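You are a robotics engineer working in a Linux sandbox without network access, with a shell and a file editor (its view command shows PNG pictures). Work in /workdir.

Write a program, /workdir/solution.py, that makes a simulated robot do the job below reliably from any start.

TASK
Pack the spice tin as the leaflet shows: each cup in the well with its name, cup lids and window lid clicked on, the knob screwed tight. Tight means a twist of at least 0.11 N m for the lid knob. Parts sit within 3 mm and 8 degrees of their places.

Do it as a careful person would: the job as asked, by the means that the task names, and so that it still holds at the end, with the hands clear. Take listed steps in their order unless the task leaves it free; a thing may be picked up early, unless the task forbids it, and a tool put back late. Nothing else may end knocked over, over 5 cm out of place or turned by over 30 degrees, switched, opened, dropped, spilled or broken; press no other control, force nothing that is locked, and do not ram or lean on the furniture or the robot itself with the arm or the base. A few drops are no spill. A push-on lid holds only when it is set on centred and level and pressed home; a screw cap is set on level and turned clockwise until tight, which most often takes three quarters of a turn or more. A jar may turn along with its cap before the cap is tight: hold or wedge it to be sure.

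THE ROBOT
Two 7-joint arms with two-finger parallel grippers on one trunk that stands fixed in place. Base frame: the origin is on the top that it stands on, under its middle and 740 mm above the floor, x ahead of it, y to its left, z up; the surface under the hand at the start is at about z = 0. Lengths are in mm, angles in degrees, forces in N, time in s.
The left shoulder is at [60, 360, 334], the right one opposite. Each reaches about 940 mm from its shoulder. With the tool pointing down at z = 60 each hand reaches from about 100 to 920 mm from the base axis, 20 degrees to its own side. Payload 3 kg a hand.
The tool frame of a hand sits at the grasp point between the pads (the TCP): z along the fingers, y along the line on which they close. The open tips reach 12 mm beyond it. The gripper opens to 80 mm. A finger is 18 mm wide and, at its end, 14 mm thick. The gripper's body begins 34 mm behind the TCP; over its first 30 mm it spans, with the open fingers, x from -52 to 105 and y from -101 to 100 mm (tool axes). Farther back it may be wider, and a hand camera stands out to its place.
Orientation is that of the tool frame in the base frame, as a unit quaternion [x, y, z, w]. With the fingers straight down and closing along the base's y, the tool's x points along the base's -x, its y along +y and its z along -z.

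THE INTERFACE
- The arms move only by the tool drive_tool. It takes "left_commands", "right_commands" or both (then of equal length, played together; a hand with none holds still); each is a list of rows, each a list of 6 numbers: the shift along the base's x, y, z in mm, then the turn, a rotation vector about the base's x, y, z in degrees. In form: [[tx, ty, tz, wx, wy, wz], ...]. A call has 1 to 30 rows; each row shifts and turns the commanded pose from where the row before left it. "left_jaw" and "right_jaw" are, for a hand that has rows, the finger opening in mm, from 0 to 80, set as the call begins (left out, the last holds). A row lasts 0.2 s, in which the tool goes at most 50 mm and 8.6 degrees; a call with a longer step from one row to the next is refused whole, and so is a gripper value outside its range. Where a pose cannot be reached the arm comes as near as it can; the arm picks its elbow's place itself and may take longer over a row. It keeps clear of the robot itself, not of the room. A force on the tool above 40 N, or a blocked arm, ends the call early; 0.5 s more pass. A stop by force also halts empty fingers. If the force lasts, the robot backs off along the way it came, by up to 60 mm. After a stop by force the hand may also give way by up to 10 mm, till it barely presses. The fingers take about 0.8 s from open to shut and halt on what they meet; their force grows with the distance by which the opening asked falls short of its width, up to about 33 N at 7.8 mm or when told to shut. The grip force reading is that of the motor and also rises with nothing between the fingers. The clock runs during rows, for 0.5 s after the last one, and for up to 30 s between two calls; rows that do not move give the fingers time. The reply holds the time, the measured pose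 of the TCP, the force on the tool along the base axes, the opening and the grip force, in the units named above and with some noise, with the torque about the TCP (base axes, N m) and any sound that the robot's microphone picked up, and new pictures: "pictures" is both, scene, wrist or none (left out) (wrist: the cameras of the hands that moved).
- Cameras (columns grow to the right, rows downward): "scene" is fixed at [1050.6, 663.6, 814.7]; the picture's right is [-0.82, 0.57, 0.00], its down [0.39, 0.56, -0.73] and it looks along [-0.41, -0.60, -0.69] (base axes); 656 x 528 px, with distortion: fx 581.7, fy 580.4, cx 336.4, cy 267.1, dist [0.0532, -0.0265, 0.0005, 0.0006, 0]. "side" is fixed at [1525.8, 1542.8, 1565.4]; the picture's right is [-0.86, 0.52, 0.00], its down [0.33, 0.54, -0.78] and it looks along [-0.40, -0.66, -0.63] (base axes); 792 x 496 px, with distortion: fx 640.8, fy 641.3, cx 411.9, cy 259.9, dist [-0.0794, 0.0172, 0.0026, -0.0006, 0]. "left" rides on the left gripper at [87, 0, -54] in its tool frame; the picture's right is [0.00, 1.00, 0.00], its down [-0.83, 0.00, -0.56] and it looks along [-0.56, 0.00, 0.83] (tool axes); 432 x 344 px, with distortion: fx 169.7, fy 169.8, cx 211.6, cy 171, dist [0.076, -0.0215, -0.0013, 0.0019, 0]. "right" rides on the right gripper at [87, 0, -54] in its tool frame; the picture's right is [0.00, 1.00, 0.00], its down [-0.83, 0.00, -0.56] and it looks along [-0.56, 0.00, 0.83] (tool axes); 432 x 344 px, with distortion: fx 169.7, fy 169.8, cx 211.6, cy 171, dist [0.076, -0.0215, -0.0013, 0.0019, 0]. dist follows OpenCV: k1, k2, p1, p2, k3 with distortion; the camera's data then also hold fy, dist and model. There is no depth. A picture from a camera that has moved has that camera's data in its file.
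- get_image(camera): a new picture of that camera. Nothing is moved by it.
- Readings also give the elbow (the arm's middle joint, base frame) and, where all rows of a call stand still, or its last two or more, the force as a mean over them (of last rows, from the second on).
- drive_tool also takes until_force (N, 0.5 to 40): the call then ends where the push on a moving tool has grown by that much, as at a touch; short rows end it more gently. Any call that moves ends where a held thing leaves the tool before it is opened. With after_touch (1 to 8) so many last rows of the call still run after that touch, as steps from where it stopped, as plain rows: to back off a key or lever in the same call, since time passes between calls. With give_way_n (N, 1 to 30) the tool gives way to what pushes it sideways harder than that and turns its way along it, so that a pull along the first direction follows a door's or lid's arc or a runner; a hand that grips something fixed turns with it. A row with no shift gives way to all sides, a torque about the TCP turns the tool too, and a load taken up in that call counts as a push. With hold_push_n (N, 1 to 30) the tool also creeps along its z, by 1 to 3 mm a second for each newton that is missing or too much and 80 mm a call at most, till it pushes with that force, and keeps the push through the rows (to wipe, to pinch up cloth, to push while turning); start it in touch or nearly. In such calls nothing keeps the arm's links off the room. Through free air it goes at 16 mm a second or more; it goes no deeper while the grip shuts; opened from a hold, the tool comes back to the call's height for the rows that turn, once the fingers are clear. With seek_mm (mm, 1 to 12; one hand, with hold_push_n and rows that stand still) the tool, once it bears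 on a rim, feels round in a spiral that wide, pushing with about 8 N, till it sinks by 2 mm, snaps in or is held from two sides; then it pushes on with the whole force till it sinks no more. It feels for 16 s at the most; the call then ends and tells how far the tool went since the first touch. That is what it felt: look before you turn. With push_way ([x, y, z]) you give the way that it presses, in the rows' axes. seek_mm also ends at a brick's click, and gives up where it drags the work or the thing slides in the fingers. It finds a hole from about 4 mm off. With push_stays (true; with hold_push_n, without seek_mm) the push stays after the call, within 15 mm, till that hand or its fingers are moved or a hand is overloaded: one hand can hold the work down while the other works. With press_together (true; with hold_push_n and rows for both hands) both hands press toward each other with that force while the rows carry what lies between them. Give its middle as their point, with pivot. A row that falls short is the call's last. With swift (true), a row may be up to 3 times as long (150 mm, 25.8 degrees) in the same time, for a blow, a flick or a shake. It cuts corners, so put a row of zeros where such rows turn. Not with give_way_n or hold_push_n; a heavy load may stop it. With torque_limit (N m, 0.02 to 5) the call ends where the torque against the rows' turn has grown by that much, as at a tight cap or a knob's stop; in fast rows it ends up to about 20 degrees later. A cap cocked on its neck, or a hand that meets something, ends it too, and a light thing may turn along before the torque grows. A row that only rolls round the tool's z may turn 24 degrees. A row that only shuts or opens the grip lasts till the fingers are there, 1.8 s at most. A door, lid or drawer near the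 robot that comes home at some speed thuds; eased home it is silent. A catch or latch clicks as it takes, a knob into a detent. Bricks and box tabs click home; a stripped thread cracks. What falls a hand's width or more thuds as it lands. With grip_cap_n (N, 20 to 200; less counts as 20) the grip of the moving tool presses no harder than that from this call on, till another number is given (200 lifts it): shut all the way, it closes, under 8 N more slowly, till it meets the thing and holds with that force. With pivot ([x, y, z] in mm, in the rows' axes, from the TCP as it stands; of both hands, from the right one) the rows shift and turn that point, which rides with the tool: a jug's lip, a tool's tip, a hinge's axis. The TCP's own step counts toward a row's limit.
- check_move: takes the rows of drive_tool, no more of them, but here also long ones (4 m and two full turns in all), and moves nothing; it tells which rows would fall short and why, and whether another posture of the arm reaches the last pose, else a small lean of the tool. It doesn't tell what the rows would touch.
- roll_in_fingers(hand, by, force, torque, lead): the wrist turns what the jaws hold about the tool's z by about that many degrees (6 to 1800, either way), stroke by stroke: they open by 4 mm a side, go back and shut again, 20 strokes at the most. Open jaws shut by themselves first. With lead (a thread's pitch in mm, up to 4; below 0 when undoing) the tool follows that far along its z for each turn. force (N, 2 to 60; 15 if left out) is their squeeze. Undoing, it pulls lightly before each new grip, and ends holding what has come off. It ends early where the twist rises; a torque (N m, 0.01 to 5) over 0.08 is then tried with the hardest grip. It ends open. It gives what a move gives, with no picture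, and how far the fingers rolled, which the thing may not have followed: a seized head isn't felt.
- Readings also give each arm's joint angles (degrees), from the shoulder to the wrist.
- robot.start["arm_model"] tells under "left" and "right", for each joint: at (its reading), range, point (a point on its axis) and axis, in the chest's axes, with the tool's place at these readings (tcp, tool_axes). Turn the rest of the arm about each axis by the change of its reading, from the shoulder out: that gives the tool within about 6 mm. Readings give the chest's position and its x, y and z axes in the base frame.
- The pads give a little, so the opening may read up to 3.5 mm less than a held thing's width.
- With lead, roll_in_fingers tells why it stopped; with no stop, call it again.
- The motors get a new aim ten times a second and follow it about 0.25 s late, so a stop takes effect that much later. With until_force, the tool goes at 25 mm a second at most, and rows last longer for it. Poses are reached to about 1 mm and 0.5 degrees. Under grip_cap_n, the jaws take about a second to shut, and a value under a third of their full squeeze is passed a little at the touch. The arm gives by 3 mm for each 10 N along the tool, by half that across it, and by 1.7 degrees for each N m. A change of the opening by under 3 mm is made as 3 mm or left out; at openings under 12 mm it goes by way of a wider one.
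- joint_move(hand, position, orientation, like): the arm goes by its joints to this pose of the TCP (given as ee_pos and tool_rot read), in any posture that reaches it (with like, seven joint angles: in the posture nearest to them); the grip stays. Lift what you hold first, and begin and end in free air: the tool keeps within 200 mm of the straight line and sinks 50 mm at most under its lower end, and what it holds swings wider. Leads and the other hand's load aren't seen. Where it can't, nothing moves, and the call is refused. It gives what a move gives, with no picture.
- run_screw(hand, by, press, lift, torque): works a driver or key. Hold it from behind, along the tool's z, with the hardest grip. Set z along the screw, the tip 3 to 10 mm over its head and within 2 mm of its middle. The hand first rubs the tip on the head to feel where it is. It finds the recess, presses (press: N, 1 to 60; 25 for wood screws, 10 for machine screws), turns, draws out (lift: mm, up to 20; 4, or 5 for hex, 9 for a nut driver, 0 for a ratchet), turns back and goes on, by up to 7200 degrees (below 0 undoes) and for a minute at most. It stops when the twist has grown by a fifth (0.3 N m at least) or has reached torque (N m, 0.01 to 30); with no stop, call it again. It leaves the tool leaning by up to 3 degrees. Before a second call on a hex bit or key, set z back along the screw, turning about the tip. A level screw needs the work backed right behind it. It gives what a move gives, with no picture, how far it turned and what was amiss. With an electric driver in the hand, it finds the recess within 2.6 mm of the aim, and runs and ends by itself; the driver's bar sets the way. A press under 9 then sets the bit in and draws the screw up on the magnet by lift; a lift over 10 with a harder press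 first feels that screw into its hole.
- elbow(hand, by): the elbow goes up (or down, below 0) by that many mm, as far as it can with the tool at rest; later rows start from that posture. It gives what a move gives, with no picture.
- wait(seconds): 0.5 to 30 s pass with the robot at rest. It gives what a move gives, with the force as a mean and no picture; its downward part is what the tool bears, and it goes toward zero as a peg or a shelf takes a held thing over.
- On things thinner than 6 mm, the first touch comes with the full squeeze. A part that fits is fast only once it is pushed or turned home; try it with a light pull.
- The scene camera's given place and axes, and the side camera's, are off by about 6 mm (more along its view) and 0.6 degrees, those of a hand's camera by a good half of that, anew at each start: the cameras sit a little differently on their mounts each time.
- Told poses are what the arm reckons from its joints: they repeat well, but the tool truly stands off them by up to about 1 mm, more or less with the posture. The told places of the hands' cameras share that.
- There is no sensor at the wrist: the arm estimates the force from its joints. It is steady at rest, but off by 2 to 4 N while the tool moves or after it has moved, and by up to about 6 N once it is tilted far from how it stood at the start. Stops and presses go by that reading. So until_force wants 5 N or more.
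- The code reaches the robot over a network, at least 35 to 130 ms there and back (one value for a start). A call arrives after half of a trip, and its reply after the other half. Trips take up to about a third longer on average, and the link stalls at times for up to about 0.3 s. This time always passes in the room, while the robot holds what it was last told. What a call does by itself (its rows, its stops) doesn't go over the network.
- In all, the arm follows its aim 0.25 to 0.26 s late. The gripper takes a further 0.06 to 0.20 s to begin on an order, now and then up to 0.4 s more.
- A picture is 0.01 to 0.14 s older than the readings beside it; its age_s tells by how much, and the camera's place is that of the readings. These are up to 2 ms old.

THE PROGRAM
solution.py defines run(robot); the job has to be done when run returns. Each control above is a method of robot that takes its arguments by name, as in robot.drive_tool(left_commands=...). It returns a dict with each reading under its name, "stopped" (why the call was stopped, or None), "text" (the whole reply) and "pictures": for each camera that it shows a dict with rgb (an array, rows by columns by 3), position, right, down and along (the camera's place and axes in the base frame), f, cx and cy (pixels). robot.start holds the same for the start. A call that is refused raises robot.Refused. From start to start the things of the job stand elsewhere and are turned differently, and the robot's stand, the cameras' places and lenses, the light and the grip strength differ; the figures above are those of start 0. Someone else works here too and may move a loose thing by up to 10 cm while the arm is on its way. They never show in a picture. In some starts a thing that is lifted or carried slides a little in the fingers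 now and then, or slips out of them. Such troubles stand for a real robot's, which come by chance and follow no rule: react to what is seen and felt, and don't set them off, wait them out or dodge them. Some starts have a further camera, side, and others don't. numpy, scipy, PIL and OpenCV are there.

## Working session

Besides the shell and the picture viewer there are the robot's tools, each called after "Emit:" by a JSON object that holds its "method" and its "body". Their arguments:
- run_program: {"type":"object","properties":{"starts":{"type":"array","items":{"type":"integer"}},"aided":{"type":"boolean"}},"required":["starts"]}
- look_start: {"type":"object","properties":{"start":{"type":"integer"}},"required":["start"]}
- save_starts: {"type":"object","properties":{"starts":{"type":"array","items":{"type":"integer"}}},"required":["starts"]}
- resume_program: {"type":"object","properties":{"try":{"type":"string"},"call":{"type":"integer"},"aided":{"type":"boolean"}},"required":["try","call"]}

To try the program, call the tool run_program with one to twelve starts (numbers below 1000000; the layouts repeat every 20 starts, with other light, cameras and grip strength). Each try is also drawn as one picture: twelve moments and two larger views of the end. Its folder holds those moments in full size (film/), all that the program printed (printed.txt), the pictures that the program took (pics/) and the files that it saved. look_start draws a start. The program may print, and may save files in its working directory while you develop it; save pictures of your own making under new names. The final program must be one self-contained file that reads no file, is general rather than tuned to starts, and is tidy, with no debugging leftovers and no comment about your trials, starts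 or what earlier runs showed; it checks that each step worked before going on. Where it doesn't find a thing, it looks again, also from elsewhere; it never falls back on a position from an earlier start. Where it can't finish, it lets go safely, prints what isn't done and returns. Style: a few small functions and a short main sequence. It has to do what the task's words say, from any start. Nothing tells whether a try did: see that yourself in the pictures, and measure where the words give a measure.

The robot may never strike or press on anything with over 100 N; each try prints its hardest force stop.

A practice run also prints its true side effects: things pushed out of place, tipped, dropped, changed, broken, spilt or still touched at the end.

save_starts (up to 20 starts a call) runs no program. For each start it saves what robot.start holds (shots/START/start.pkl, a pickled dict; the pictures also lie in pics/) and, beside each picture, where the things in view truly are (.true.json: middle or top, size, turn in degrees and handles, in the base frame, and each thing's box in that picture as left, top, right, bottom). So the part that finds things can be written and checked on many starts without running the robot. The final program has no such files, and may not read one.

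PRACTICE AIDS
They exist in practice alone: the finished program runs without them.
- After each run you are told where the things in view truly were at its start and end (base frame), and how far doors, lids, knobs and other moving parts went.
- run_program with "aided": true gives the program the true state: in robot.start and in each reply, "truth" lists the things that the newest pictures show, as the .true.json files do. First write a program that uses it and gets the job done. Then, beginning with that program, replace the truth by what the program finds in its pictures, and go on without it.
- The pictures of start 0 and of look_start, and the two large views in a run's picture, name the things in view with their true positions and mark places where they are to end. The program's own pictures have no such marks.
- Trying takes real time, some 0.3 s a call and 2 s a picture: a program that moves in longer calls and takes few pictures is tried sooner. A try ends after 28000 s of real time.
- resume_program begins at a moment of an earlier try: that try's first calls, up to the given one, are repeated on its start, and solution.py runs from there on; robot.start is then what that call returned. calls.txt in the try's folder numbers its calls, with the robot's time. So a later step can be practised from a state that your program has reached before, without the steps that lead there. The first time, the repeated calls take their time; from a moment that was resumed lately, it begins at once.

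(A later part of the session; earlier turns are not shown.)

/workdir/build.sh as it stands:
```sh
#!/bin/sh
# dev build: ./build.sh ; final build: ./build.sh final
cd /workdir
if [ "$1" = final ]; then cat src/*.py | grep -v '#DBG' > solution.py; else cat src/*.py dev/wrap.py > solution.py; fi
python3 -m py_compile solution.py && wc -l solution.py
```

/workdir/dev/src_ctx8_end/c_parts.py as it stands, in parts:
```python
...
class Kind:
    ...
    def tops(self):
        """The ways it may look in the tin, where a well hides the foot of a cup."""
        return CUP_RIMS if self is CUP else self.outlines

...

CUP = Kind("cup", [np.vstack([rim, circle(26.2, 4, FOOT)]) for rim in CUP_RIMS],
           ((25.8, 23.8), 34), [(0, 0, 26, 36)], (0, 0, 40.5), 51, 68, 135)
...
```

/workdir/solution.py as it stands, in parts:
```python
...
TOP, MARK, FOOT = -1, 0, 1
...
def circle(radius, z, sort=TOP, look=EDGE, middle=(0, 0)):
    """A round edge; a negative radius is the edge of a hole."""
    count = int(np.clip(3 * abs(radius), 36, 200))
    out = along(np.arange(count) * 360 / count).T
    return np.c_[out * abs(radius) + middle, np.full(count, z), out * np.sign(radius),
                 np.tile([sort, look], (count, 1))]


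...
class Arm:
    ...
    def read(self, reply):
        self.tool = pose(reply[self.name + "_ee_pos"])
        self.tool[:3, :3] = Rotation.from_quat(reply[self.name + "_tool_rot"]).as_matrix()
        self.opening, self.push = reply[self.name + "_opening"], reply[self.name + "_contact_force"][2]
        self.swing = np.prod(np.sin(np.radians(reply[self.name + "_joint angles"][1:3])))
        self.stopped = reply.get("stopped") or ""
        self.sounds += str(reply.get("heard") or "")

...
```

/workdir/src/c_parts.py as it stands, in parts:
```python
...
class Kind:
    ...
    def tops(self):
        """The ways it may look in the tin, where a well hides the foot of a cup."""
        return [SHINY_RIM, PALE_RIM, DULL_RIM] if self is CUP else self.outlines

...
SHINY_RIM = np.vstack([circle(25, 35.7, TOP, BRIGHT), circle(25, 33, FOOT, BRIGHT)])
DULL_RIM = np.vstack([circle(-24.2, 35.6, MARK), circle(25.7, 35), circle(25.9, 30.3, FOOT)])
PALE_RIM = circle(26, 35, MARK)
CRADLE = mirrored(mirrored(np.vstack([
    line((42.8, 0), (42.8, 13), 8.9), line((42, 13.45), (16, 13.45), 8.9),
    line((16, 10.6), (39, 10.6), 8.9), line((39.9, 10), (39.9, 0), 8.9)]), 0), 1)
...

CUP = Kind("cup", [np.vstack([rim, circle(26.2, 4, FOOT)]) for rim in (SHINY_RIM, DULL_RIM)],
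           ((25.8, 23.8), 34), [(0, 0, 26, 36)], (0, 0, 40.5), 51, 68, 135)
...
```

```bash
cd /workdir && cat src/d_arm.py src/e_bench.py
```

```text
# ---------------------------------------------------------------- the arms

TRAVEL, LOW_CARRY, REACH, WRIST_OFFSET, WRIST_RANGE = 135.0, 45.0, (272.0, 700.0), 88.0, (-105.0, 195.0)
FREE_LEAN = 32.0  # a hand that leans further has to lean away from its shoulder, or the forearm comes too low
CAMERA, STILL = np.array([87.0, 0.0, -54.0]), [0.0] * 6
FOREARM_SWEEP = turned_piece((150, -152), (180, -168), (192, -207))  # where the forearm may end, in the tool's axes


def hand_pose(position, yaw, lean=0.0):
    """The fingers point down and the camera is on the side away from yaw; a lean lifts the camera."""
    matrix = pose(position, yaw)
    matrix[:3, :3] = matrix[:3, :3] @ Rotation.from_euler("y", 180 + lean, degrees=True).as_matrix()
    return matrix


def hand_yaw(tool):
    return heading(tool[:, 1]) - 90


def straightened(tool):
    return hand_pose(tool[:3, 3], hand_yaw(tool)) if tilt_of(tool) > FREE_LEAN else tool


def wrist_point(tool):
    return tool[:2, 3] - 210 * tool[:2, 2]


def hand_points(opening):
    """Points on the fingers, the gripper's body, the camera and the wrist, in the tool's axes."""
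    fingers = [(x, side * (opening / 2 + y), z) for x in (-9, 9) for side in (-1, 1)
               for y, z in ((0, 12.5), (14, 12.5), (14, 2), (20, -8), (26, -20))]
    body = [(side * x, y, z) for y in np.linspace(-102, 102, 13) for side in (-1, 1)
            for x, z in ((21, -34), (31, -52), (31, -78), (31, -104))]
    fittings = [(x, y, z) for y in (-22, 0, 22)
                for x, z in ((-52, -45), (-52, -70), (40, -62), (60, -62), (77, -53), (95, -49), (112, -62))]
    wrist = [(*(52 * along(yaw)), z) for yaw in range(0, 360, 45) for z in (-110, -150, -190)]
    return np.array(fingers + body + fittings + wrist)


def lowest_level(lean):
    """The least height of the TCP at which a leaning hand is clear of the table."""
    return 2.5 - carry(hand_pose([0, 0, 0], 0, lean), hand_points(60))[:, 2].min()


class Arm:
    def __init__(self, robot, name):
        self.robot, self.name, self.side = robot, name, 1 if name == "left" else -1
        self.shoulder = np.array([60.0, 360.0 * self.side])
        self.border = 130.0  # how far it may reach across the middle while the other arm is parked
        self.mount, self.balance, self.sounds = np.zeros(6), np.ones(3), ""
        self.held, self.grip = None, None
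        self.read(robot.start)

    def read(self, reply):
        self.tool = pose(reply[self.name + "_ee_pos"])
        self.tool[:3, :3] = Rotation.from_quat(reply[self.name + "_tool_rot"]).as_matrix()
        self.opening, self.push = reply[self.name + "_opening"], reply[self.name + "_contact_force"][2]
        self.swing = np.prod(np.sin(np.radians(reply[self.name + "_joint angles"][1:3])))
        self.stopped = reply.get("stopped") or ""
        self.sounds += str(reply.get("heard") or "")

    def look(self):
        picture = self.robot.get_image(camera=self.name)["pictures"][self.name]
        return View(dict(picture, rgb=picture["rgb"] * self.balance), self.tool, self.opening, self.mount)

    def bearing(self, tool):
        return heading(tool[:2, 3] - self.shoulder)

    def wrist(self, tool):
        """The hand's turn against the line from the shoulder, counted as the last joint runs."""
        return wrap(self.side * (self.bearing(tool) - hand_yaw(tool)) - 45) + 45

    def upright(self, position, wrist):
        return hand_pose(position, self.bearing(pose(position)) - self.side * wrist)

    def reaches(self, tool):
        distance, wrist = np.linalg.norm(wrist_point(tool) - self.shoulder), self.wrist(tool)
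        return (REACH[0] + 25 * (wrist > 130) < distance < REACH[1] - WRIST_OFFSET * tool[2, 2]
                and WRIST_RANGE[0] < wrist < WRIST_RANGE[1] and self.side * tool[1, 3] > -self.border
                and (tilt_of(tool) < FREE_LEAN or abs(wrap(heading(-tool[:2, 2]) - self.bearing(tool))) < 35))

    def strain(self, tool):
        """A cost that grows with the reach, the wrist's turn, and the turn from where the hand is."""
        return (np.linalg.norm(tool[:2, 3] - self.shoulder) / 10 + abs(self.wrist(tool) - 20) / 15
                + abs(wrap(hand_yaw(tool) - hand_yaw(self.tool))) / 36)

    def rows(self, start, goal, step):
        """Rows from one pose to another that turn the way round which the wrist allows."""
        turn = self.bearing(goal) - self.bearing(start) - self.side * (self.wrist(goal) - self.wrist(start))
        first, last = (Rotation.from_matrix(end[:3, :3]) for end in (start, goal))
        tipping = (Rotation.from_euler("z", -turn, degrees=True) * last * first.inv()).as_rotvec(degrees=True)
        shift = goal[:3, 3] - start[:3, 3]
        count = int(max(np.linalg.norm(shift) / step, np.hypot(turn, np.linalg.norm(tipping)) / 8)) + 1
        shares = np.linspace(0, 1, count + 1)
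        turns = (Rotation.from_euler("z", turn * shares, degrees=True)
                 * Rotation.from_rotvec(np.outer(shares, tipping), degrees=True))
        return [[*(shift / count).tolist(), *row]
                for row in (turns[1:] * turns[:-1].inv()).as_rotvec(degrees=True).tolist()]

    def drive(self, rows, jaw=None, **options):
        """Plays the rows till they end or are stopped; notices when the hand has lost its load."""
        if jaw is not None:
            options[self.name + "_jaw"] = float(jaw)
        for start in range(0, len(rows), 30):
            self.read(self.robot.drive_tool(**{self.name + "_commands": rows[start:start + 30]}, **options))
            if self.held and ("left the tool" in self.stopped or self.opening < self.held.kind.width / 2):
                thing, self.held = self.held, None
                thing.pose = self.tool @ self.grip
                trace('SLIP', thing.name, self.tool[:3, 3], self.sounds[-12:])  #DBG
                raise Astray(self, thing)
            if self.stopped:
                break

    def go(self, *goals, step=None, within=3.0, rest=0, jaw=None):
        """Moves through free air by these poses, and makes up for what is missing at the last."""
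        step = step or (22 if self.held else 40)
        for _ in range(4):
            path = [self.tool, *goals]
            self.drive(sum((self.rows(*leg, step) for leg in zip(path, path[1:])), []) + [STILL] * rest, jaw)
            if self.stopped:
                raise OutOfReach(f"the {self.name} arm was stopped on its way")
            goals, miss = goals[-1:], np.linalg.norm(self.tool[:3, 3] - goals[-1][:3, 3])
            if miss < within:
                return
        if miss > 3:
            raise OutOfReach(f"the {self.name} arm does not get to its place")

    def rise(self, z):
        if self.tool[2, 3] < z - 3:
            self.go(raised(self.tool, z), step=12 if self.held else 20, within=15)

    def lift_elbow(self):
        """Brings the elbow back over the arm once it has swung toward the leaflet or the wall."""
        if abs(self.swing) > 0.3:
            before, tool = self.swing, self.tool  #DBG
            self.read(self.robot.elbow(hand=self.name, by=150))
            trace('   elbow', round(before, 2), round(self.swing, 2), (self.tool - tool)[:3, 3], self.stopped)  #DBG

    def low_level(self):
        """The tool's height at which the held thing just passes over what lies on the table."""
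        return LOW_CARRY + self.tool[2, 3] - (self.tool @ self.grip)[2, 3]

    def berth(self, goal):
        """How far from the tin's wall the tool has to stay to carry the held thing low to a goal."""
        return max(self.held.kind.radius, 105 if max(tilt_of(self.tool), tilt_of(goal)) > 10 else 42) + 15

    def feel_to(self, z, step):
        """Moves the tool to a height, or till it meets resistance; returns how far above that height it is."""
        self.drive(self.rows(self.tool, raised(self.tool, z), step), until_force=7.0)
        return self.tool[2, 3] - z

    def shut_on(self, thing, width):
        """Shuts the fingers on a thing; tells whether they hold it, and opens them again if not."""
        opening = self.opening
        self.drive([STILL], jaw=0)
        trace('  width', self.opening)  #DBG
        if self.stopped or abs(self.opening - width) > 3:
            self.drive([STILL] * 3, jaw=min(opening, 80))
            return False
        self.held = thing
        return True

    def pull_free(self):
        """Lifts the held thing a little; if it holds fast, lets it go where it was."""
        start, kind = self.tool[2, 3], self.held.kind
        if self.feel_to(start + 20, step=3) < -4:
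            self.feel_to(start, step=3)
            self.let_go(kind.opening)
            raise Trouble(f"the {kind.name} is stuck where it does not belong")

    def roll(self, by, torque):
        """Turns the knob in the fingers along its thread; returns how far they rolled."""
        lead = np.sign(by) * KNOB_PITCH
        reply = self.robot.roll_in_fingers(hand=self.name, by=by, force=20, torque=torque, lead=lead)
        self.read(reply)
        return reply["fingers rolled"]

    def ease(self):
        if self.push > 3:
            self.drive([[0, 0, (self.push - 1) / 2.8, 0, 0, 0]])

    def let_go(self, opening):
        self.ease()
        self.held = None
        self.drive([STILL] * 3, jaw=opening)


# ---------------------------------------------------------------- what stands where

LEAFLET_TOP, LEAFLET_SLOPE = 272.0, 0.55  # the standing leaflet leans back, away from the tin


class Bench:
    """The two arms and what they have seen: the tin, what is packed in it, and the loose things."""

    def __init__(self, robot):
        self.arms = self.left, self.right = Arm(robot, "left"), Arm(robot, "right")
        self.tin, self.packed, self.middle = None, {}, 0.0
        self.things, self.overviews, self.tried = [], [], []
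        self.rim = TIN_OUTLINE

    def filled(self):
        return [name for name in SPICES if name in self.packed]

    def note_packed(self, key, kind, where):
        self.packed[key] = Thing(kind, key, np.linalg.inv(self.tin) @ where)

    def remeasure(self, key, views, guess):
        """Notes where near a guess the pictures show a packed part."""
        kind = self.packed[key].kind
        spreads = (2, 2, 0, 0, 0, 2 * (not kind.round))
        where, quality = best_fit(views, kind.tops, around(guess, 1.5), spreads, (1, 0.8, 0.6))
        trace('  base', key, (np.linalg.inv(self.tin) @ where - self.packed[key].pose)[:2, 3], (where - self.tin)[:2, 3], round(quality, 2))  #DBG
        self.note_packed(key, kind, where if quality > 0.4 else guess)

    def home(self, arm):
        return hand_pose([470, arm.side * max(360, arm.side * self.middle + 380), 330], 0)

    def park(self, arm):
        if np.abs(arm.tool - self.home(arm)).max() > 15:
            self.travel(arm, self.home(arm))

    def other(self, arm):
        return self.right if arm is self.left else self.left

    def use(self, arm):
        self.park(self.other(arm))
        arm.border = abs(self.home(self.other(arm))[1, 3]) - 230
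        return arm

    def inward(self, point):
        """The nearest point that is well away from the leaflet and the table's ends."""
        return np.clip(point, [460, self.middle - 420], [900, self.middle + 420])

    def in_the_open(self, point):
        return (self.inward(point) == point).all()

    def travel(self, arm, goal, **options):
        """Goes above the things to a pose, and turns the hand only well away from the table's borders."""
        path = [straightened(arm.tool), straightened(goal)]
        if apart(*path) > 60 or abs(arm.wrist(goal) - arm.wrist(arm.tool)) > 25:
            path[1:1] = [nudged(end, [*(self.inward(end[:2, 3]) - end[:2, 3]), 0]) for end in path]
        way = np.vstack([np.linspace(start[:2, 3], end[:2, 3], 20) for start, end in zip(path, path[1:])])
        low = arm.held and max(tilt_of(arm.tool), tilt_of(goal)) < 27 and self.beside_tin(way, arm.berth(goal)).all()
        level = arm.low_level() if low else TRAVEL + 15 * ("window lid" in self.packed)
        path = path[int(tilt_of(arm.tool) <= FREE_LEAN):] + [goal] * int(tilt_of(goal) > FREE_LEAN)
        arm.rise(level)
        arm.lift_elbow()
        arm.go(*[raised(end, max(end[2, 3], level)) for end in path], within=8, **options)

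    def beside_tin(self, points, margin):
        return np.linalg.norm(points - self.tin[:2, 3], axis=-1) > TIN_RADIUS + margin

    def bring(self, arm, goal):
        """Carries the held thing toward a pose over the tin, low and over bare table as far as it can."""
        size = arm.held.kind.radius
        spots = np.array([(x, self.middle + y) for x in range(480, 721, 20) for y in range(-400, 401, 20)])
        low, high = (np.linspace(np.tile(end[:2, 3], (len(spots), 1)), spots, 30) for end in (arm.tool, goal))
        cost = np.where(self.beside_tin(low, arm.berth(goal) + 5).all(0), 0, np.inf)
        for way, weight in ((low, 1), (high, 2)):
            risky = ~self.beside_tin(way, size)
            for thing in self.things:
                risky |= np.linalg.norm(way - thing.pose[:2, 3], axis=-1) < thing.kind.radius + size
            cost += np.linalg.norm(way[-1] - way[0], axis=1) * (weight + 6 * risky.mean(0))
        stop = arm.upright([*spots[cost.argmin()], 0], arm.wrist(goal))
        if size < 50 and cost.min() < np.inf and arm.reaches(stop):
            self.travel(arm, stop)

    def look_from(self, arm, tool, **options):
        self.travel(arm, tool, rest=2, **options)
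        return arm.look()

    def notice(self, view):
        """Brings the list of loose things up to date with a picture; returns those that it shows."""
        view.hide(drum(self.tin, TIN_RADIUS + 2, TIN_RIM + 3))
        found = [thing for thing in find_things(view, self.things) if apart(thing.pose, self.tin) > TIN_RADIUS]

        def gone(thing):
            plain = view.shows(drum(thing.pose, min(thing.kind.radius, 60), thing.kind.height)).all()
            return plain and view.slant(thing.pose[:3, 3]) < 0.75 or any(
                apart(thing.pose, other.pose) < 25 and other.score > thing.score - 0.15 for other in found)

        self.things = distinct([thing for thing in self.things if not gone(thing)] + found)
        return [thing for thing in found if thing in self.things]

    def overview(self, arm, outward=False):
        """Pictures of the table on this arm's side of the tin, ahead or toward the table's end."""
        if outward:
            stations = [(x, y, 230, -85, 0) for x, y in ((620, 170), (620, 340), (620, 480), (400, 480), (400, 300))]
        else:
            stations = [(620, y, 215, 0, 0) for y in (100, 290, 480)] + [(440, y, 225, 0, 20) for y in (480, 270)]
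        for x, y, z, wrist, lean in stations:
            position = [x, self.middle + arm.side * y, z]
            tool = arm.upright(position, wrist) if outward else hand_pose(position, 0, lean)
            yield self.look_from(self.use(arm), tool, jaw=80)

    def survey(self, arm, outward=False):
        for view in self.overview(arm, outward):
            self.overviews.append(view)
            self.notice(view)
        trace('survey', [(t.name, t.pose[:2, 3].round(), round(float(t.score), 2)) for t in self.things])  #DBG

    def recall(self, name):
        """The loose thing of this name that is next to take, or None; looks over the table again if none is known."""
        for arm, outward in [(arm, outward) for outward in (False, True) for arm in self.arms[::-1]] + [(None, None)]:
            known = [thing for thing in self.things if thing.name == name]
            if known:
                best = max(thing.score for thing in known)
                return min((thing for thing in known if thing.score > best - 0.12),
                           key=lambda thing: apart(thing.pose, self.tin))
            if arm:
                self.survey(arm, outward)
        return None

    def off_table(self, points):
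        return np.min([view.off_table(points) for view in self.overviews], axis=0)

    def clearance(self, tool, opening, taken=None):
        """How far the hand at this pose stays from the tin's wall and from all parts but one."""
        points = carry(tool, hand_points(opening))
        outward = np.linalg.norm(points[:, :2] - self.tin[:2, 3], axis=1) - TIN_RADIUS
        gaps = [np.maximum(outward - 1 if self.beside_tin(tool[:2, 3], 0) else -outward - 3, points[:, 2] - TIN_RIM)]
        parts = [(thing.kind, thing.pose) for thing in self.things if thing is not taken]
        for kind, where in parts + [(thing.kind, self.tin @ thing.pose) for thing in self.packed.values()]:
            for x, y, radius, height in kind.body * int(apart(where, tool) < 250):
                offset = points - carry(where, np.array([x, y, height]))
                gaps.append(np.maximum(np.linalg.norm(offset[:, :2], axis=1) - radius, offset[:, 2]))
        return np.min(gaps)

    def hidden(self, tool, thing):
        """Whether the tin's wall stands between the camera of a hand at this pose and a thing beside it."""
        sight = np.linspace(carry(tool, CAMERA), thing.pose[:3, 3] + [0, 0, thing.kind.height / 2], 30)
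        outside = self.beside_tin(sight[:, :2], 0)
        return outside[-1] and (sight[~outside, 2] < TIN_RIM + 8).any()

    def intrusion(self, tool):
        """How far the hand at this pose, or the forearm's end, juts into the leaflet or beyond the table's ends."""
        def feet(points):
            points = carry(tool, points)
            slid = np.minimum(points + points[:, 2:] * [LEAFLET_SLOPE, 0, -1], [560, np.inf, 0])
            return slid[(points[:, 2] < LEAFLET_TOP) & self.beside_tin(slid[:, :2], 10)]

        hand, forearm = feet(hand_points(60) * [1.15, 1.15, 1]), feet(FOREARM_SWEEP)
        hand = hand[(hand[:, 0] < 420) | (np.abs(hand[:, 1] - self.middle) > 480)]
        forearm = forearm[(forearm[:, 0] < 420) & (np.abs(forearm[:, 1] - self.middle) < 340)]
        return sum(weight * self.off_table(points).max() for points, weight in ((hand, 1), (forearm, 3)) if len(points))

    def tin_outline(self, view, tin):
        """The edges that the tin shows from above, with what is packed in it so far."""
        def shown(key):
            return moved(self.packed[key].kind.tops[0], self.packed[key].pose)

        if "window lid" in self.packed:
            return shown("window lid")
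        if "inner lid" in self.packed:
            inside = [shown("inner lid")]
        else:
            inside = [shown(name + " lid" if name + " lid" in self.packed else name) for name in self.filled()]
            inside.append(label_outline(view, tin, self.filled()))
        return np.vstack([self.rim, seen_inside(view, tin, np.vstack(inside))])

    def tin_guesses(self, view):
        """Groups of poses that the tin may have, the likeliest first."""
        yield around(self.tin, 3)
        if "inner lid" not in self.packed and (guess := find_open_tin(view, self.filled())) is not None:
            yield around(guess, 3)
        rings = ((107.7, 84.7), WINDOW_SEAT + 14.7) if "window lid" in self.packed else ((105.2,), TIN_RIM)
        for _, middle in find_rings(view, *rings, least=0.3)[:2]:
            yield [pose(middle, yaw_of(self.tin) + turn) for turn in sorted(range(-28, 29, 4), key=abs)]

    def track(self, view):
        """Finds the tin in a picture, where it was or elsewhere; tells whether it did."""
        spreads = (5, 5, 0, 0, 0, 3 * ("window lid" not in self.packed))
        fits = []
        for guesses in self.tin_guesses(view):
            fits += [fit([view], self.tin_outline(view, guess), guess, spreads) for guess in guesses]
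            tin, quality = max(fits, key=lambda result: result[1])
            if quality > 0.55:
                break
        trace('  track', tin[:2, 3], round(yaw_of(tin), 1), round(quality, 2), 'first', round(fits[0][1], 2), round(apart(fits[0][0], tin), 1))  #DBG
        if quality > 0.45:
            self.tin = tin
        return quality > 0.45


def find_tin(bench, arm):
    """Looks for the empty tin, first in the middle of the table and then beside it."""
    for x, y in ((540, -40), (640, -40), (540, 200), (540, -200), (440, 0)):
        tin = find_open_tin(bench.look_from(arm, hand_pose([x, y, 290], 0, 10), jaw=80))
        if tin is not None:
            return tin
    raise Trouble("the tin is not to be seen")


def views_of_tin(bench, arm):
    """Pictures of the open tin from all round."""
    views = []
    for wrist, z in ((-90, 135), (-25, 190), (45, 108), (115, 190), (180, 108)):
        tool = arm.upright([*bench.tin[:2, 3], z], wrist)
        views.append(bench.look_from(bench.use(arm), nudged(tool, [*(35 * along(hand_yaw(tool))), 0]), jaw=80))
    return views


def true_up(bench, arm):
    """Learns from the empty tin a camera's mounting error and colour cast, and where light glints on the rim."""
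    for attempt in range(3):
        if bench.tin is None or attempt:
            bench.tin = find_tin(bench, bench.use(arm))
            bench.middle = bench.middle or bench.tin[1, 3]
        views = views_of_tin(bench, arm)
        try:
            arm.mount, bench.tin = calibrate(views)
        except Trouble:
            continue
        glint, quality = fit([view.remount(arm.mount) for view in views], TIN_OUTLINE, bench.tin)
        arm.balance = white_balance(views, bench.tin)
        trace('glint', (glint - bench.tin)[:2, 3], quality, 'balance', 100 * np.log(arm.balance))  #DBG
        if quality > 0.5:
            bench.rim = moved(TIN_OUTLINE, np.linalg.inv(bench.tin) @ glint)
        return
    raise Trouble(f"the {arm.name} camera could not be trued up on the tin's labels")


def measure_play(bench):
    """Finds the tin by its rim alone, and how the uppermost lids, which have some play, lie in it."""
    views = views_of_tin(bench, min(bench.arms, key=lambda arm: apart(arm.tool, bench.tin)))
    if bench.track(views[1]):
        contents, (tin, quality) = bench.tin, fit(views, bench.rim, bench.tin)
        trace('  rim', tin[:2, 3], (tin - contents)[:2, 3], round(quality, 2))  #DBG
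        if quality > 0.35:
            bench.tin = tin
            for key in ["inner lid"] if "inner lid" in bench.packed else [name + " lid" for name in SPICES]:
                bench.remeasure(key, views, contents @ bench.packed[key].pose)
```

```bash
cd /workdir && sed -n 1,330p src/f_steps.py
```

```text
# ---------------------------------------------------------------- taking and putting down

@dataclass
class Step:
    """One part to be packed."""
    key: str        # what it is called once it is in
    kind: Kind
    wanted: str     # the name of the loose thing
    base: str       # the packed part that it rests on, or None for the tin itself
    seat: np.ndarray  # its pose on that base
    entry: float    # the height over the seat at which it may first touch


@dataclass
class Grip:
    arm: Arm
    tool: np.ndarray
    opening: float
    width: float
    plain: bool     # whether the part can be packed as it is held
    blame: int = 12  # what it counts against a like grip that this one was tried


def seat_pose(bench, step):
    return bench.tin @ (bench.packed[step.base].pose if step.base else np.eye(4)) @ step.seat


def seat_turns(bench, step, seat):
    """The turns about its seat's axis with which a part may go in, the best first."""
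    if step.kind is SCOOP:
        return [0]
    if step.kind is INNER_LID:
        return [0, 180]
    if apart(seat, bench.tin) < 30:
        return sorted(range(0, 360, 60), key=lambda turn: abs(wrap(yaw_of(seat) + turn)))
    outward = heading(seat[:2, 3] - bench.tin[:2, 3]) - yaw_of(seat)
    return [outward + turn for turn in ((0, 180) if step.kind is CUP else (0, 25, -25, 180))]


def setting_pose(bench, step, arm, grip, seat):
    """The pose of the tool that holds the part on its seat, or None where this arm cannot."""
    for turn in seat_turns(bench, step, seat):
        tool = seat @ pose([0, 0], turn) @ np.linalg.inv(grip)
        if arm.reaches(tool):
            return tool
    return None


def grip_choices(thing):
    """Ways to take a thing: the tool's pose, the opening before and after, and how awkward it is."""
    kind = thing.kind
    ways = [(kind.grip, turn, kind.opening, kind.width, 0) for turn in range(0, 360, 180 if kind is SCOOP else 10)]
    if kind is SCOOP:
        ways += [((15, 0, kind.grip[2]), half + askew, 30 + 0.6 * abs(askew), kind.width, 10 + abs(askew))
                 for half in (0, 180) for askew in (0, -15, 15, -25, 25, -35, 35, -43, 43)]
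        ways += [((0, 0, kind.grip[2]), turn, 80, 75, 60) for turn in (90, 270)]
    for point, turn, opening, width, awkward in ways:
        for lean, rise in [(0, 0), (25, 2.5)] + [(0, 2.5), (0, 5)] * int(thing.pose[2, 3] > 2):
            tool = hand_pose(carry(thing.pose, np.array(point)) + [0, 0, rise], yaw_of(thing.pose) + turn, lean)
            crooked = np.degrees(abs(tool[:3, 1] @ thing.pose[:3, 2]))
            if crooked < 12:
                yield tool, opening, width, awkward + (lean or 6 * rise) + 2 * round(crooked)


def held_pose(thing, tool):
    """A thing's pose in the axes of the tool once the fingers have shut on it and turned it their way."""
    askew, where = hand_yaw(tool) - yaw_of(thing.pose), thing.pose
    if thing.kind.round:
        where = where @ pose([0, 0], askew)
    elif thing.kind is SCOOP:
        where = pose(tool[:2, 3], wrap(askew, 90)) @ pose(-tool[:2, 3]) @ where
    held = np.linalg.inv(tool) @ where
    held = nudged(np.eye(4), [0, 0, 0, np.degrees(np.arctan(held[1, 2] / held[2, 2])), 0, 0]) @ held
    return nudged(held, [0, -held[1, 3], 0])


def choose_grip(bench, step, thing, tried=()):
    """The grip that keeps the hand clear of everything, needs no second one if it can, and was not tried."""
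    best, seat = (np.inf, None), seat_pose(bench, step)
    for tool, opening, width, awkward in grip_choices(thing):
        arms = [arm for arm in bench.arms if arm.reaches(tool)]
        clearance = bench.clearance(tool, opening, thing) if arms else 0
        if clearance < 2.5:
            continue
        cost = awkward + 4 * bench.intrusion(tool) - 3 * min(clearance, 15)
        cost += 20 * bench.hidden(nudged(tool, [0, 0, 20]), thing)
        for arm in arms:
            plain = not awkward and setting_pose(bench, step, arm, held_pose(thing, tool), seat) is not None
            alike = [old for old in tried if old.arm is arm and abs(arm.wrist(old.tool) - arm.wrist(tool)) < 25]
            total = cost + arm.strain(tool) + sum(old.blame for old in alike) + 70 * (not plain)
            best = min(best, (total, Grip(arm, tool, opening, width, plain)), key=lambda choice: choice[0])
    if best[1] is None:
        raise Trouble(f"no hand can get at the {thing.kind.name}")
    return best[1]


def take(bench, thing, grip):
    """Comes down to a thing, looks once more and shuts the fingers; tells whether they hold it."""
    arm, kind = grip.arm, thing.kind
    above = max(grip.tool[2, 3] + 12, thing.pose[2, 3] + kind.height + 22)
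    arm.go(raised(grip.tool, above), step=14, rest=2, jaw=grip.opening)
    where, quality = locate(arm.look(), kind, thing.pose, kind.outlines[-1:])
    trace('  second', (where - thing.pose)[:2, 3], round(wrap(yaw_of(where) - yaw_of(thing.pose)), 1), round(quality, 2))  #DBG
    if bench.hidden(arm.tool, thing):
        where = thing.pose
    elif quality < 0.42:
        return False
    tool, thing.pose = where @ np.linalg.inv(thing.pose) @ grip.tool, where
    arm.go(raised(tool, above), within=0.5)
    short = arm.feel_to(tool[2, 3], step=3.5)
    trace('  take', thing.name, tool[:3, 3], 'short', round(short, 1), arm.tool[:3, 3])  #DBG
    if short > 2:
        return False
    arm.grip = held_pose(thing, arm.tool)
    return arm.shut_on(thing, grip.width)


def free_spots(bench, arm):
    """Places on the table, near and roomy ones first, where the held thing is out of the way and easy to take."""
    size = arm.held.kind.radius
    nearest, margin = (560, 100) if arm.held.kind is KNOB else (440, size + 25)

    def room(spot):
        return min([apart(spot, thing.pose) - thing.kind.radius - size for thing in bench.things] + [45])

    def free(spot):
        return room(spot) > 20 and apart(spot, bench.tin) > 235 and not bench.off_table(drum(spot, margin, 0)).any()

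    spots = [pose([x, bench.middle + y]) for x in range(nearest, 730, 20) for y in range(-460, 461, 20)]
    return sorted(filter(free, spots),
                  key=lambda spot: apart(spot, arm.tool) + apart(spot, bench.tin) - 10 * room(spot))


def aside_poses(bench, arm, step=None):
    """The poses at which the tool can set the held thing on the table; with a step, ready to be packed."""
    kind, seat = arm.held.kind, step and seat_pose(bench, step)
    for spot in free_spots(bench, arm):
        where = pose(spot[:2, 3], yaw_of(seat if step and kind is SCOOP else arm.tool @ arm.grip))
        tools = [where @ pose([0, 0], turn) @ np.linalg.inv(arm.grip) for turn in sorted(range(-160, 181, 20), key=abs)]
        tools = [tool for tool in tools if arm.reaches(tool) and bench.clearance(tool, 80) > 8
                 and bench.intrusion(tool) < 10 and (tilt_of(tool) < 10 or bench.in_the_open(wrist_point(tool)))]
        if tools and (not step or choose_grip(bench, step, Thing(kind, "", tools[0] @ arm.grip)).plain):
            yield tools[0]


def put_aside(bench, arm, step=None):
    """Sets the held thing down on a free place of the table."""
    thing = arm.held
    for tool in chain(aside_poses(bench, arm, step), aside_poses(bench, arm)):
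        trace('  aside', tool[:3, 3], round(tilt_of(tool)))  #DBG
        bench.travel(arm, tool)
        if arm.feel_to(tool[2, 3] - 3, step=4) < 11:
            arm.let_go(min(80, arm.opening + 14))
            bench.things.append(Thing(thing.kind, thing.name, tool @ arm.grip))
            return
    raise Trouble(f"there is no free place for the {thing.kind.name}")


def fetch(bench, step):
    """Finds the step's part, looks at it again from close by and takes it; returns the arm that holds it."""
    for _ in range(12):
        thing = bench.recall(step.wanted)
        if thing is None:
            raise Astray(bench.right, Thing(step.kind, step.wanted, bench.tin))
        first = choose_grip(bench, step, thing, bench.tried)
        bench.tried.append(first)
        arm = bench.use(first.arm)
        view = bench.look_from(arm, raised(first.tool, step.kind.hover), jaw=80)
        seen = [new for new in bench.notice(view) if new.name == thing.name and apart(new.pose, thing.pose) < 15]
        trace(' fetch', step.key, arm.name, 'yaw', round(hand_yaw(first.tool)), 'plain', first.plain, thing.pose[:2, 3], [(t.pose[:2, 3], round(float(t.score), 2)) for t in seen])  #DBG
        if not seen:
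            bench.things = [other for other in bench.things if other is not thing]
            bench.notice(bench.look_from(arm, raised(arm.tool, 230)))
            continue
        thing = seen[0]
        grip = choose_grip(bench, step, thing, bench.tried[:-1])
        if grip.arm is not arm or abs(arm.wrist(grip.tool) - arm.wrist(first.tool)) > 35:
            continue
        arm.go(raised(grip.tool, arm.tool[2, 3]), jaw=grip.opening)
        if take(bench, thing, grip):
            bench.things.remove(thing)
            if grip.plain:
                return arm
            put_aside(bench, arm, step)
    raise Trouble(f"the {step.kind.name} could not be taken")


# ---------------------------------------------------------------- packing

def find_held(view, kind, expected):
    """The pose of a part that may have slid in the fingers; only a lid's width tells well how far off it is."""
    outline = HELD_CUP_LID if kind is CUP_LID else kind.outlines[-1]
    how = (3, 0.4, 2, 0, 1, 0) if kind in LIDS else (3, 0.1, 0.7, 0, 1, 0), (2.5, 1.5, 1, 0.6)
    where, quality = fit([view], outline, expected, *how)
    if quality > 0.55 and kind not in LIDS:
        return where, quality
    slides = [expected @ pose([x, 0, z]) for z in (0, -3, 3) for x in (0, -4, 4) if z <= 0 or not x]
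    return best_fit([view], [outline], slides, *how)


def hide_held(view, kind, where):
    """Leaves a held part out of a picture, but for the window of a large lid."""
    if kind is SCOOP:
        view.hide(carry(where, block((-39, 39), (-10, 10), (0, 14))))
    elif kind.radius < 50:
        view.hide(drum(where, kind.radius + 1, kind.height))
    else:
        for yaw in range(0, 360, 15):
            view.hide(carry(where, np.array([[*(radius * along(yaw + turn)), z] for radius in kind.rings[0]
                                             for turn in (-8, 8) for z in (-1, kind.rings[1] + 1)])))


def check_hold(arm, view):
    """Measures how the part lies in the fingers now, and hides it in the view; tells whether it was seen."""
    kind, expected = arm.held.kind, arm.tool @ arm.grip
    where, quality = find_held(view, kind, expected)
    slid = np.linalg.norm((where - expected)[:3, 3]) > 2
    trace('  hold', (np.linalg.inv(expected) @ where)[:3, 3], 'tilt', round(tilt_of(where), 1), round(quality, 2))  #DBG
    if quality > (0.5 if slid else 0.65):
        arm.grip = np.linalg.inv(arm.tool) @ where
    hide_held(view, kind, arm.tool @ arm.grip)
    return quality > (0.5 if slid else 0.3)


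def aim(bench, step, arm):
    """Holds the part over its seat and measures both; returns the tool's pose that seats it, or None."""
    hold_seen = False
    for height in (0, 0, 80, 0, 160, 0):
        tool = setting_pose(bench, step, arm, arm.grip, seat_pose(bench, step))
        if tool is None:
            break
        if arm.tool[2, 3] < arm.low_level() and bench.beside_tin(arm.tool[:2, 3], 0):
            bench.bring(arm, tool)
        view = bench.look_from(arm, raised(tool, step.kind.hover + height))
        hold_seen |= check_hold(arm, view)
        if bench.track(view) and hold_seen:
            if step.base:
                bench.remeasure(step.base, [view], bench.tin @ bench.packed[step.base].pose)
            tool = setting_pose(bench, step, arm, arm.grip, seat_pose(bench, step))
            if tool is not None and not height and apart(tool, arm.tool) < 10:
                return tool
    return None


def set_in(arm, step, tool):
    """Lowers the part onto its seat; tells whether it got down there."""
    lowest = BODY_OVER_RIM if step.kind is CUP else 0
    arm.go(raised(tool, arm.tool[2, 3]))
    if arm.feel_to(tool[2, 3] + step.entry, step=5) > 3:
        return False
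    arm.go(nudged(tool, [0, 0, step.entry]), within=0.4)
    trace('  entry', arm.tool[:3, 3] - tool[:3, 3])  #DBG
    arm.sounds = ""
    arm.feel_to(max(tool[2, 3] - 4, lowest), step=1.4)
    gap = arm.tool[2, 3] - max(tool[2, 3], lowest)
    trace('  set', tool[:3, 3], 'gap', round(gap, 1), arm.tool[:3, 3], arm.push, arm.sounds)  #DBG
    return gap < (2 if step.kind is CUP else 3.2)


def press_home(arm):
    """Pushes in small steps till the lid is heard to snap; tells whether it did."""
    for _ in range(14):
        if "snap" in arm.sounds or "click" in arm.sounds:
            return True
        if arm.push > 31:
            break
        arm.drive([[0, 0, -1.5, 0, 0, 0]])
        trace('   press', arm.tool[:3, 3], arm.push, arm.sounds)  #DBG
    return False


def screw_tight(arm):
    """Turns the knob clockwise till a fresh grip turns it no more; takes it off if it jams early or runs free."""
    arm.ease()
    knob, arm.held, turned = arm.held, None, 0.0
    for _ in range(6):
        gained = arm.roll(720, KNOB_TWIST)
        turned += gained
        trace('   roll', turned, arm.tool[:3, 3], arm.stopped)  #DBG
        tight = "rose to the torque" in arm.stopped and gained < 30
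        if tight and turned > KNOB_THREAD / 2:
            return True
        if tight or turned > 2 * KNOB_THREAD:
            break
    arm.roll(-min(turned, KNOB_THREAD) - 360, 2 * KNOB_TWIST)
    if not arm.shut_on(knob, KNOB.width):
        raise Astray(arm, knob)
    arm.pull_free()
    return False


def look_round(bench, arm, spot, heights):
    """Pictures of a spot from several sides, the first one with the hand turned as it is."""
    first = arm.wrist(arm.tool)
    way = -70 if first > 45 else 70
    tools = [arm.upright([*spot, z], first + way * turn) for turn, z in zip((0, 1, 2), heights)]
    return [bench.look_from(arm, tool) for tool in tools if arm.reaches(tool)]


def accept(bench, step, where, quality):
    """Notes the part as packed if it was seen well and lies on its seat; tells whether it does."""
    seat, points = seat_pose(bench, step), step.kind.tops[0][:, :3]
    shift = carry(where, points).mean(0) - carry(seat, points).mean(0)
    rise = np.abs(carry(where, points) - carry(seat, points))[:, 2].max()
    turn = wrap(yaw_of(where) - yaw_of(seat), 360 if step.kind is SCOOP else 180) * (not step.kind.round)
    trace('  inspect', step.key, shift, 'rise', round(rise, 1), 'turn', round(turn, 1), round(quality, 2))  #DBG
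    if quality > 0.45 and rise < 3.2 + (step.kind is CUP) and np.linalg.norm(shift[:2]) < 3.2 and abs(turn) < 6:
        bench.note_packed(step.key, step.kind, nudged(seat, [*shift[:2], 0, 0, 0, turn]))
    return step.key in bench.packed


def fasten(bench, step, arm):
    """Makes the part fast on its seat and lets it go; tells whether it is packed."""
    thing, kind, seat = arm.held, step.kind, seat_pose(bench, step)
    thing.pose = arm.tool @ arm.grip
    if kind in LOOSE_FITS:
        arm.let_go(arm.opening + (7 if kind is CUP else 11))
        views = look_round(bench, arm, seat[:2, 3], (kind.hover, kind.hover + 10))
        if not accept(bench, step, *locate_freely(views, kind, [seat])):
            raise Astray(arm, thing)
        return True
    if not (screw_tight(arm) if kind is KNOB else press_home(arm)):
        return False
    arm.let_go(kind.width + 12)
    bench.note_packed(step.key, kind, seat)
    return True
```

```bash
cd /workdir && sed -n 330,640p src/f_steps.py
```

```text
def put_in(bench, step, arm):
    """Brings the held part to its seat, if need be a little to each side, and makes it fast; else sets it aside."""
    refusals = 0
    for shift in ((0, 0), (-1.3, 0), (0, 1.3), (0, -1.3), (1.3, 0)):
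        tool = aim(bench, step, arm) if refusals < 2 else None
        if tool is None:
            break
        if set_in(arm, step, nudged(tool, [*shift, 0])):
            if fasten(bench, step, arm):
                return
            refusals += 1
        trace('AGAIN', step.key)  #DBG
    trace('ASIDE', step.key)  #DBG
    put_aside(bench, arm, step)
    if step.kind is KNOB:
        raise Astray(arm, bench.things.pop())


# ---------------------------------------------------------------- what has gone astray

def look_down(bench, arm, near):
    """Pictures of the table near a pose, one after the other from four sides."""
    spot = np.clip(near[:2, 3], [430, bench.middle - 450], [700, bench.middle + 450])
    for wrist, z in ((0, 210), (80, 190), (160, 190), (-80, 190)):
        yield bench.look_from(bench.use(arm), arm.upright([*spot, z], wrist), jaw=80)


def examine(bench, arm, thing, spot, floors=(0,), window=20):
    """Looks at a spot aslant from all round; returns how the part may rest there, and how well that fits."""
    arm = min(bench.arms, key=lambda other: apart(spot, pose(other.shoulder)) - 99 * (other is arm))
    views = []
    for wrist in (-90, 0, 90, 180):
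        tool = arm.upright(spot[:3, 3] + [0, 0, 125], wrist) @ pose([40, 0])
        tool[:2, 3] = bench.inward(tool[:2, 3])
        if arm.reaches(tool):
            views.append(bench.look_from(bench.use(arm), tool, jaw=80))
    views = [view for view in views if view.shows(drum(spot, 20, 20)).all()]
    where, quality = tipped_pose(views, thing, spot[:2, 3], floors, window) if views else (None, 0)
    report(thing)  #DBG
    trace('TIPPED', spot[:3, 3], len(views), where is not None and (carry(where, np.array([0, 0, thing.kind.height / 2])), where[:3, 2]), round(quality, 2))  #DBG
    return where, quality


def find_standing(bench, arm, thing):
    """The pose of a fallen part that looks as if it stood on the table, as a cup on its head does; or None."""
    known = [other for other in bench.things if other.kind is thing.kind]
    for view in look_down(bench, arm, thing.pose):
        report(thing)  #DBG
        for new in bench.notice(view):
            if new.kind is thing.kind and all(apart(new.pose, other.pose) > 15 for other in known):
                known.append(new)
                plain = new.name == thing.name and thing.kind is not SCOOP
                where, quality = (new.pose, 1) if plain else examine(bench, arm, thing, new.pose)
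                if quality > 0.4 and (new.name == thing.name or where[2, 2] < 0):
                    bench.things.remove(new)
                    return where
    return None


def find_aslant(bench, arm, thing, step):
    """The pose of a part that has fallen into the tin or onto another, or None; notes it if it is on its seat."""
    bench.use(arm).rise(step.kind.hover)
    arm.let_go(80)
    views = look_round(bench, arm, thing.pose[:2, 3], [step.kind.hover + 20] * 3)
    if not views:
        return None
    report(thing)  #DBG
    bench.track(views[0])
    others = [bench.tin @ other.pose for other in bench.packed.values() if other.kind is thing.kind]
    where, quality = search(views, thing.kind, thing.pose, others + [other.pose for other in bench.things])
    trace('FOUND', where[:3, 3], 'tilt', round(tilt_of(where)), round(quality, 2))  #DBG
    if quality < 0.58 or thing.kind is SCOOP and where[2, 3] < 8:
        return None
    if thing.kind is SCOOP: trace('  hollow', [round(float(hollowness([view], where)), 2) for view in views])  #DBG
    if thing.kind in LOOSE_FITS and (thing.kind is not SCOOP or hollowness(views, where) > HOLLOW):
        accept(bench, step, where, quality)
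    return where


def spots_in(bench, view, thing):
    """The places on the table, the window lid or its stud where a picture shows an unknown thing like this part."""
    for other in bench.things:
        view.hide(drum(other.pose, 10 if other.kind is SCOOP else other.kind.radius, other.kind.height))
    floors = [(0, TIN_RADIUS + 5, np.inf)] + [(WINDOW_TOP, 15, TIN_RADIUS), (STUD_FOOT, 0, 10)] * (thing.kind is KNOB)
    for floor, inner, outer in floors:
        for middle in patches(view, thing, floor + thing.kind.height / 2):
            spot = pose([*middle, floor])
            on_table = (view.off_table(drum(spot, thing.kind.radius + 15, 0)) == 0).mean() > 0.4
            if inner <= apart(spot, bench.tin) < outer and (floor or on_table):
                yield spot, [floor], 20


def resting_places(bench, arm, thing):
    """Where a tipped part may lie: near where it fell, in or on the tin, and all over the table."""
    for view in look_down(bench, arm, thing.pose):
        yield from spots_in(bench, view, thing)
    if thing.kind is CUP:
        yield bench.tin, range(4, 48, 4), 80
    for view in chain(look_down(bench, arm, bench.tin), *(bench.overview(other) for other in bench.arms)):
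        yield from spots_in(bench, view, thing)


def find_tipped(bench, arm, thing):
    """The pose of a cup, a scoop or the knob, however it lies, or None."""
    tried, best = [], (None, 0.28)
    for spot, floors, window in resting_places(bench, arm, thing) if thing.kind in RESTING_TILTS else ():
        if all(np.abs(spot - other).max() > 12 for other in tried):
            tried.append(spot)
            best = max(best, examine(bench, arm, thing, spot, floors, window), key=lambda result: result[1])
        if best[1] > 0.4:
            break
    return best[0]


def find_astray(bench, step, arm, thing, doubtful):
    """The pose of a part that has gone astray; doubtful tells that the last one found gave no grip."""
    aslant = partial(find_aslant, step=step)
    if thing.kind is KNOB:
        finders = [find_tipped]
    elif doubtful:
        finders = [find_standing, find_tipped, aslant]
    elif bench.beside_tin(thing.pose[:2, 3], 0):
        finders = [find_standing, aslant, find_tipped]
    else:
        finders = [aslant, find_standing, find_tipped]
    for finder in finders:
        where = finder(bench, arm, thing)
        if where is not None:
            return where
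    raise Trouble(f"the {thing.kind.name} that went astray is not to be found")


def leans(kind):
    return (-30, -15, 0, 15, 30) + (40, 50) * (kind is KNOB)


def tipped_holds(thing):
    """The poses of the tool that can hold a tipped part, each with its lean and the width between the fingers."""
    kind, axis = thing.kind, thing.pose[:3, 2]
    height, back, width = {CUP: (18, 6, CUP.width), SCOOP: (6.5, 9, 75),
                           KNOB: (-4.5, 0, 17) if axis[2] < -0.9 else (21, 0, KNOB.width)}[kind]
    if kind is SCOOP:
        yaws = yaw_of(thing.pose) + np.array([90, 270])
    else:
        yaws = heading(axis) + np.arange(0, 360, 180 if abs(axis[2]) < 0.9 else 15)
    holds = list(product(yaws, leans(kind), [back], [width]))
    if kind is CUP and abs(axis[2]) < 0.2:
        holds += product(yaws + 90, [0], (6, 14, 21), [CUP.height])
    for yaw, lean, back, width in holds:
        tool = hand_pose(carry(thing.pose, np.array([0, 0, height])), yaw, lean) @ pose([0, 0, -back])
        rise = max(lowest_point(kind, thing.pose) + lowest_level(lean) - tool[2, 3], 0)
        if rise < 10:
            yield nudged(tool, [0, 0, rise]), lean, width


def set_downs(bench, thing, tool):
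    """The poses over a spot at which the tool sets down a tipped part held so, each with a cost, the best first.

    Which end of a cup is which does not show in the tin, so from there it is only laid on the table.
    """
    choices, wanted = [], 90 * (thing.kind is CUP and not bench.beside_tin(thing.pose[:2, 3], 0))
    for lean in leans(thing.kind):
        where = hand_pose([0, 0, 0], 0, lean) @ np.linalg.inv(tool) @ thing.pose
        tilt, height = np.degrees(np.arccos(np.clip(where[2, 2], -1, 1))), -lowest_point(thing.kind, where)
        drop = max(lowest_level(lean) - height, 0)
        cost = 2 * max(abs(tilt - wanted), 10) + 2 * drop + abs(lean) / 5
        choices.append((cost, hand_pose([0, 0, height + drop], 0, lean)))
    return sorted(choices, key=lambda choice: choice[0])


def righting_grip(bench, thing):
    """The grip from which leaning the hand best rights a tipped part."""
    choices = []
    for tool, lean, width in tipped_holds(thing):
        opening = min(80, width + 14)
        clearance = bench.clearance(tool, opening)
        cost = set_downs(bench, thing, tool)[0][0] + abs(lean) / 5 + 4 * bench.intrusion(tool) - 5 * min(clearance, 10)
        cost += 300 * (lean != 0 and not bench.in_the_open(wrist_point(tool)))
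        cost += sum(5 * old.blame for old in bench.tried if np.abs(old.tool - tool)[:3, :3].max() < 0.3
                    and apart(old.tool, tool) < 5)
        choices += [(cost + arm.strain(tool), Grip(arm, tool, opening, width, False))
                    for arm in bench.arms if arm.reaches(tool) and clearance > 1]
    if not choices:
        raise Trouble(f"no hand can get at the fallen {thing.kind.name}")
    return min(choices, key=lambda choice: choice[0])[1]


def take_tipped(bench, thing):
    """Tries to take a tipped part; returns the arm, which reckons that it holds it as it is to be set down."""
    grip = righting_grip(bench, thing)
    bench.tried.append(grip)
    arm = bench.use(grip.arm)
    trace('  right', arm.name, grip.tool[:3, 3], 'yaw', round(hand_yaw(grip.tool)), 'lean', round(tilt_of(grip.tool)), grip.width)  #DBG
    bench.travel(arm, grip.tool, jaw=grip.opening)
    arm.go(nudged(grip.tool, [0, 0, thing.kind.radius + 20]), step=14, within=0.7, rest=2)
    if arm.feel_to(grip.tool[2, 3], step=3.5) < 2 and arm.shut_on(thing, grip.width):
        for _, last in set_downs(bench, thing, arm.tool):
            arm.grip = np.linalg.inv(last)
            if next(aside_poses(bench, arm), None) is not None:
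                break
    return arm


def take_aslant(bench, step, thing):
    """Tries to take a part that lies in the tin or on another; returns the arm."""
    grip = choose_grip(bench, step, thing, bench.tried)
    bench.tried.append(grip)
    bench.travel(bench.use(grip.arm), raised(grip.tool, step.kind.hover + 10), jaw=grip.opening)
    take(bench, thing, grip)
    return grip.arm


def recover(bench, step, arm, thing):
    """Sees to it that a part that has gone astray sits on its seat or stands on the table."""
    misses = 0
    for _ in range(10):
        thing.pose = find_astray(bench, step, arm, thing, doubtful=misses % 3 == 2)
        upright = thing.pose[2, 2] > 0.7
        if step.key in bench.packed:
            return
        if thing.pose[2, 2] > 0.99 and thing.pose[2, 3] < 3:
            bench.things.append(thing)
            return
        ordinary = upright and thing.kind is not KNOB
        arm = take_aslant(bench, step, thing) if ordinary else take_tipped(bench, thing)
        misses = 0 if arm.held else misses + 1
        if arm.held:
            if thing.kind is KNOB and upright and thing.pose[2, 3] > WINDOW_TOP + 5 and fasten(bench, step, arm):
                return
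            arm.pull_free()
            put_aside(bench, arm, step if ordinary else None)
            thing = bench.things.pop()
    raise Trouble(f"the {thing.kind.name} that went astray could not be stood up")


# ---------------------------------------------------------------- the job

def pack(bench, step):
    """Packs the step's part, with new tries where something goes wrong."""
    astray, hindrances, bench.tried = None, 0, []
    for _ in range(12):
        try:
            if astray:
                recover(bench, step, astray.arm, astray.thing)
                astray = None
            for arm in bench.arms:
                if arm.held:
                    put_aside(bench, arm, step)
            if step.key not in bench.packed:
                if step.kind in (INNER_LID, WINDOW_LID):
                    measure_play(bench)
                put_in(bench, step, fetch(bench, step))
            if step.key in bench.packed:
                return
        except Astray as event:
            print(f"Looking round, as {event}.")
            astray = event
        except OutOfReach as trouble:
            hindrances += 1
            if hindrances > 3:
                raise
            print(f"Trying another way, as {trouble}.")
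            for grip in bench.tried[-1:]:
                grip.blame = 1000
    raise Trouble(f"the {step.kind.name} does not go into its place")


def leaflet():
    """The steps in the order of the leaflet."""
    steps = [Step(name, CUP, name, None, well_pose(np.eye(4), name), 12) for name in SPICES]
    steps += [Step(name + " lid", CUP_LID, "cup lid", name, pose([0, 0, CUP_LID_SEAT]), 9) for name in SPICES]
    steps += [Step("inner lid", INNER_LID, "inner lid", None, pose([0, 0, TIN_LEDGE]), 28)]
    steps += [Step(name + " scoop", SCOOP, "scoop", "inner lid", pose([-0.6, side * CRADLE_OFFSET, INNER_PLATE]), 9)
              for name, side in (("first", -1), ("second", 1))]
    steps += [Step("window lid", WINDOW_LID, "window lid", None, pose([0, 0, WINDOW_SEAT]), 14)]
    return steps + [Step("knob", KNOB, "knob", "window lid", pose([0, 0, KNOB_START]), 14)]


def clear_away(bench):
    """Sets down what a hand still holds and takes both hands away."""
    for arm in sorted(bench.arms, key=lambda arm: arm.tool[2, 3]):
        try:
            if arm.held:
                put_aside(bench, arm)
            bench.park(arm)
        except (Trouble, arm.robot.Refused) as trouble:
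            print("While clearing away:", trouble)


def run(robot):
    bench, steps = Bench(robot), leaflet()
    try:
        for arm in bench.arms:
            true_up(bench, arm)
            bench.survey(arm)
        for step in steps:
            pack(bench, step)
    except (Trouble, robot.Refused) as trouble:
        print(f"Stopped: {trouble}.")
    finally:
        clear_away(bench)
        missing = [step.key for step in steps if step.key not in bench.packed]
        print("Not done: " + ", ".join(missing) if missing else "The tin is packed and the knob is tight.")
```

```bash
cd /workdir && cp -r src dev/src_ctx9_end && python3 - <<'E'
p='src/c_parts.py'
s=open(p).read()
s=s.replace('''        return [SHINY_RIM, PALE_RIM, DULL_RIM] if self is CUP else self.outlines''','''        return CUP_RIMS if self is CUP else self.outlines''')
s=s.replace('''PALE_RIM = circle(26, 35, MARK)
''','''PALE_RIM = circle(26, 35, MARK)
CUP_RIMS = [SHINY_RIM, PALE_RIM, DULL_RIM]
''')
s=s.replace("for rim in (SHINY_RIM, DULL_RIM)],","for rim in CUP_RIMS],")
open(p,'w').write(s)
E
./build.sh final; grep -n "trace\|DBG\|report(\|_LAST" solution.py; awk 'length>120' solution.py | wc -l; python3 -m pyflakes solution.py 2>&1 | head; cp solution.py dev/final_v2.py
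```

```text
1806 solution.py
0
python3.13: No module named pyflakes
```

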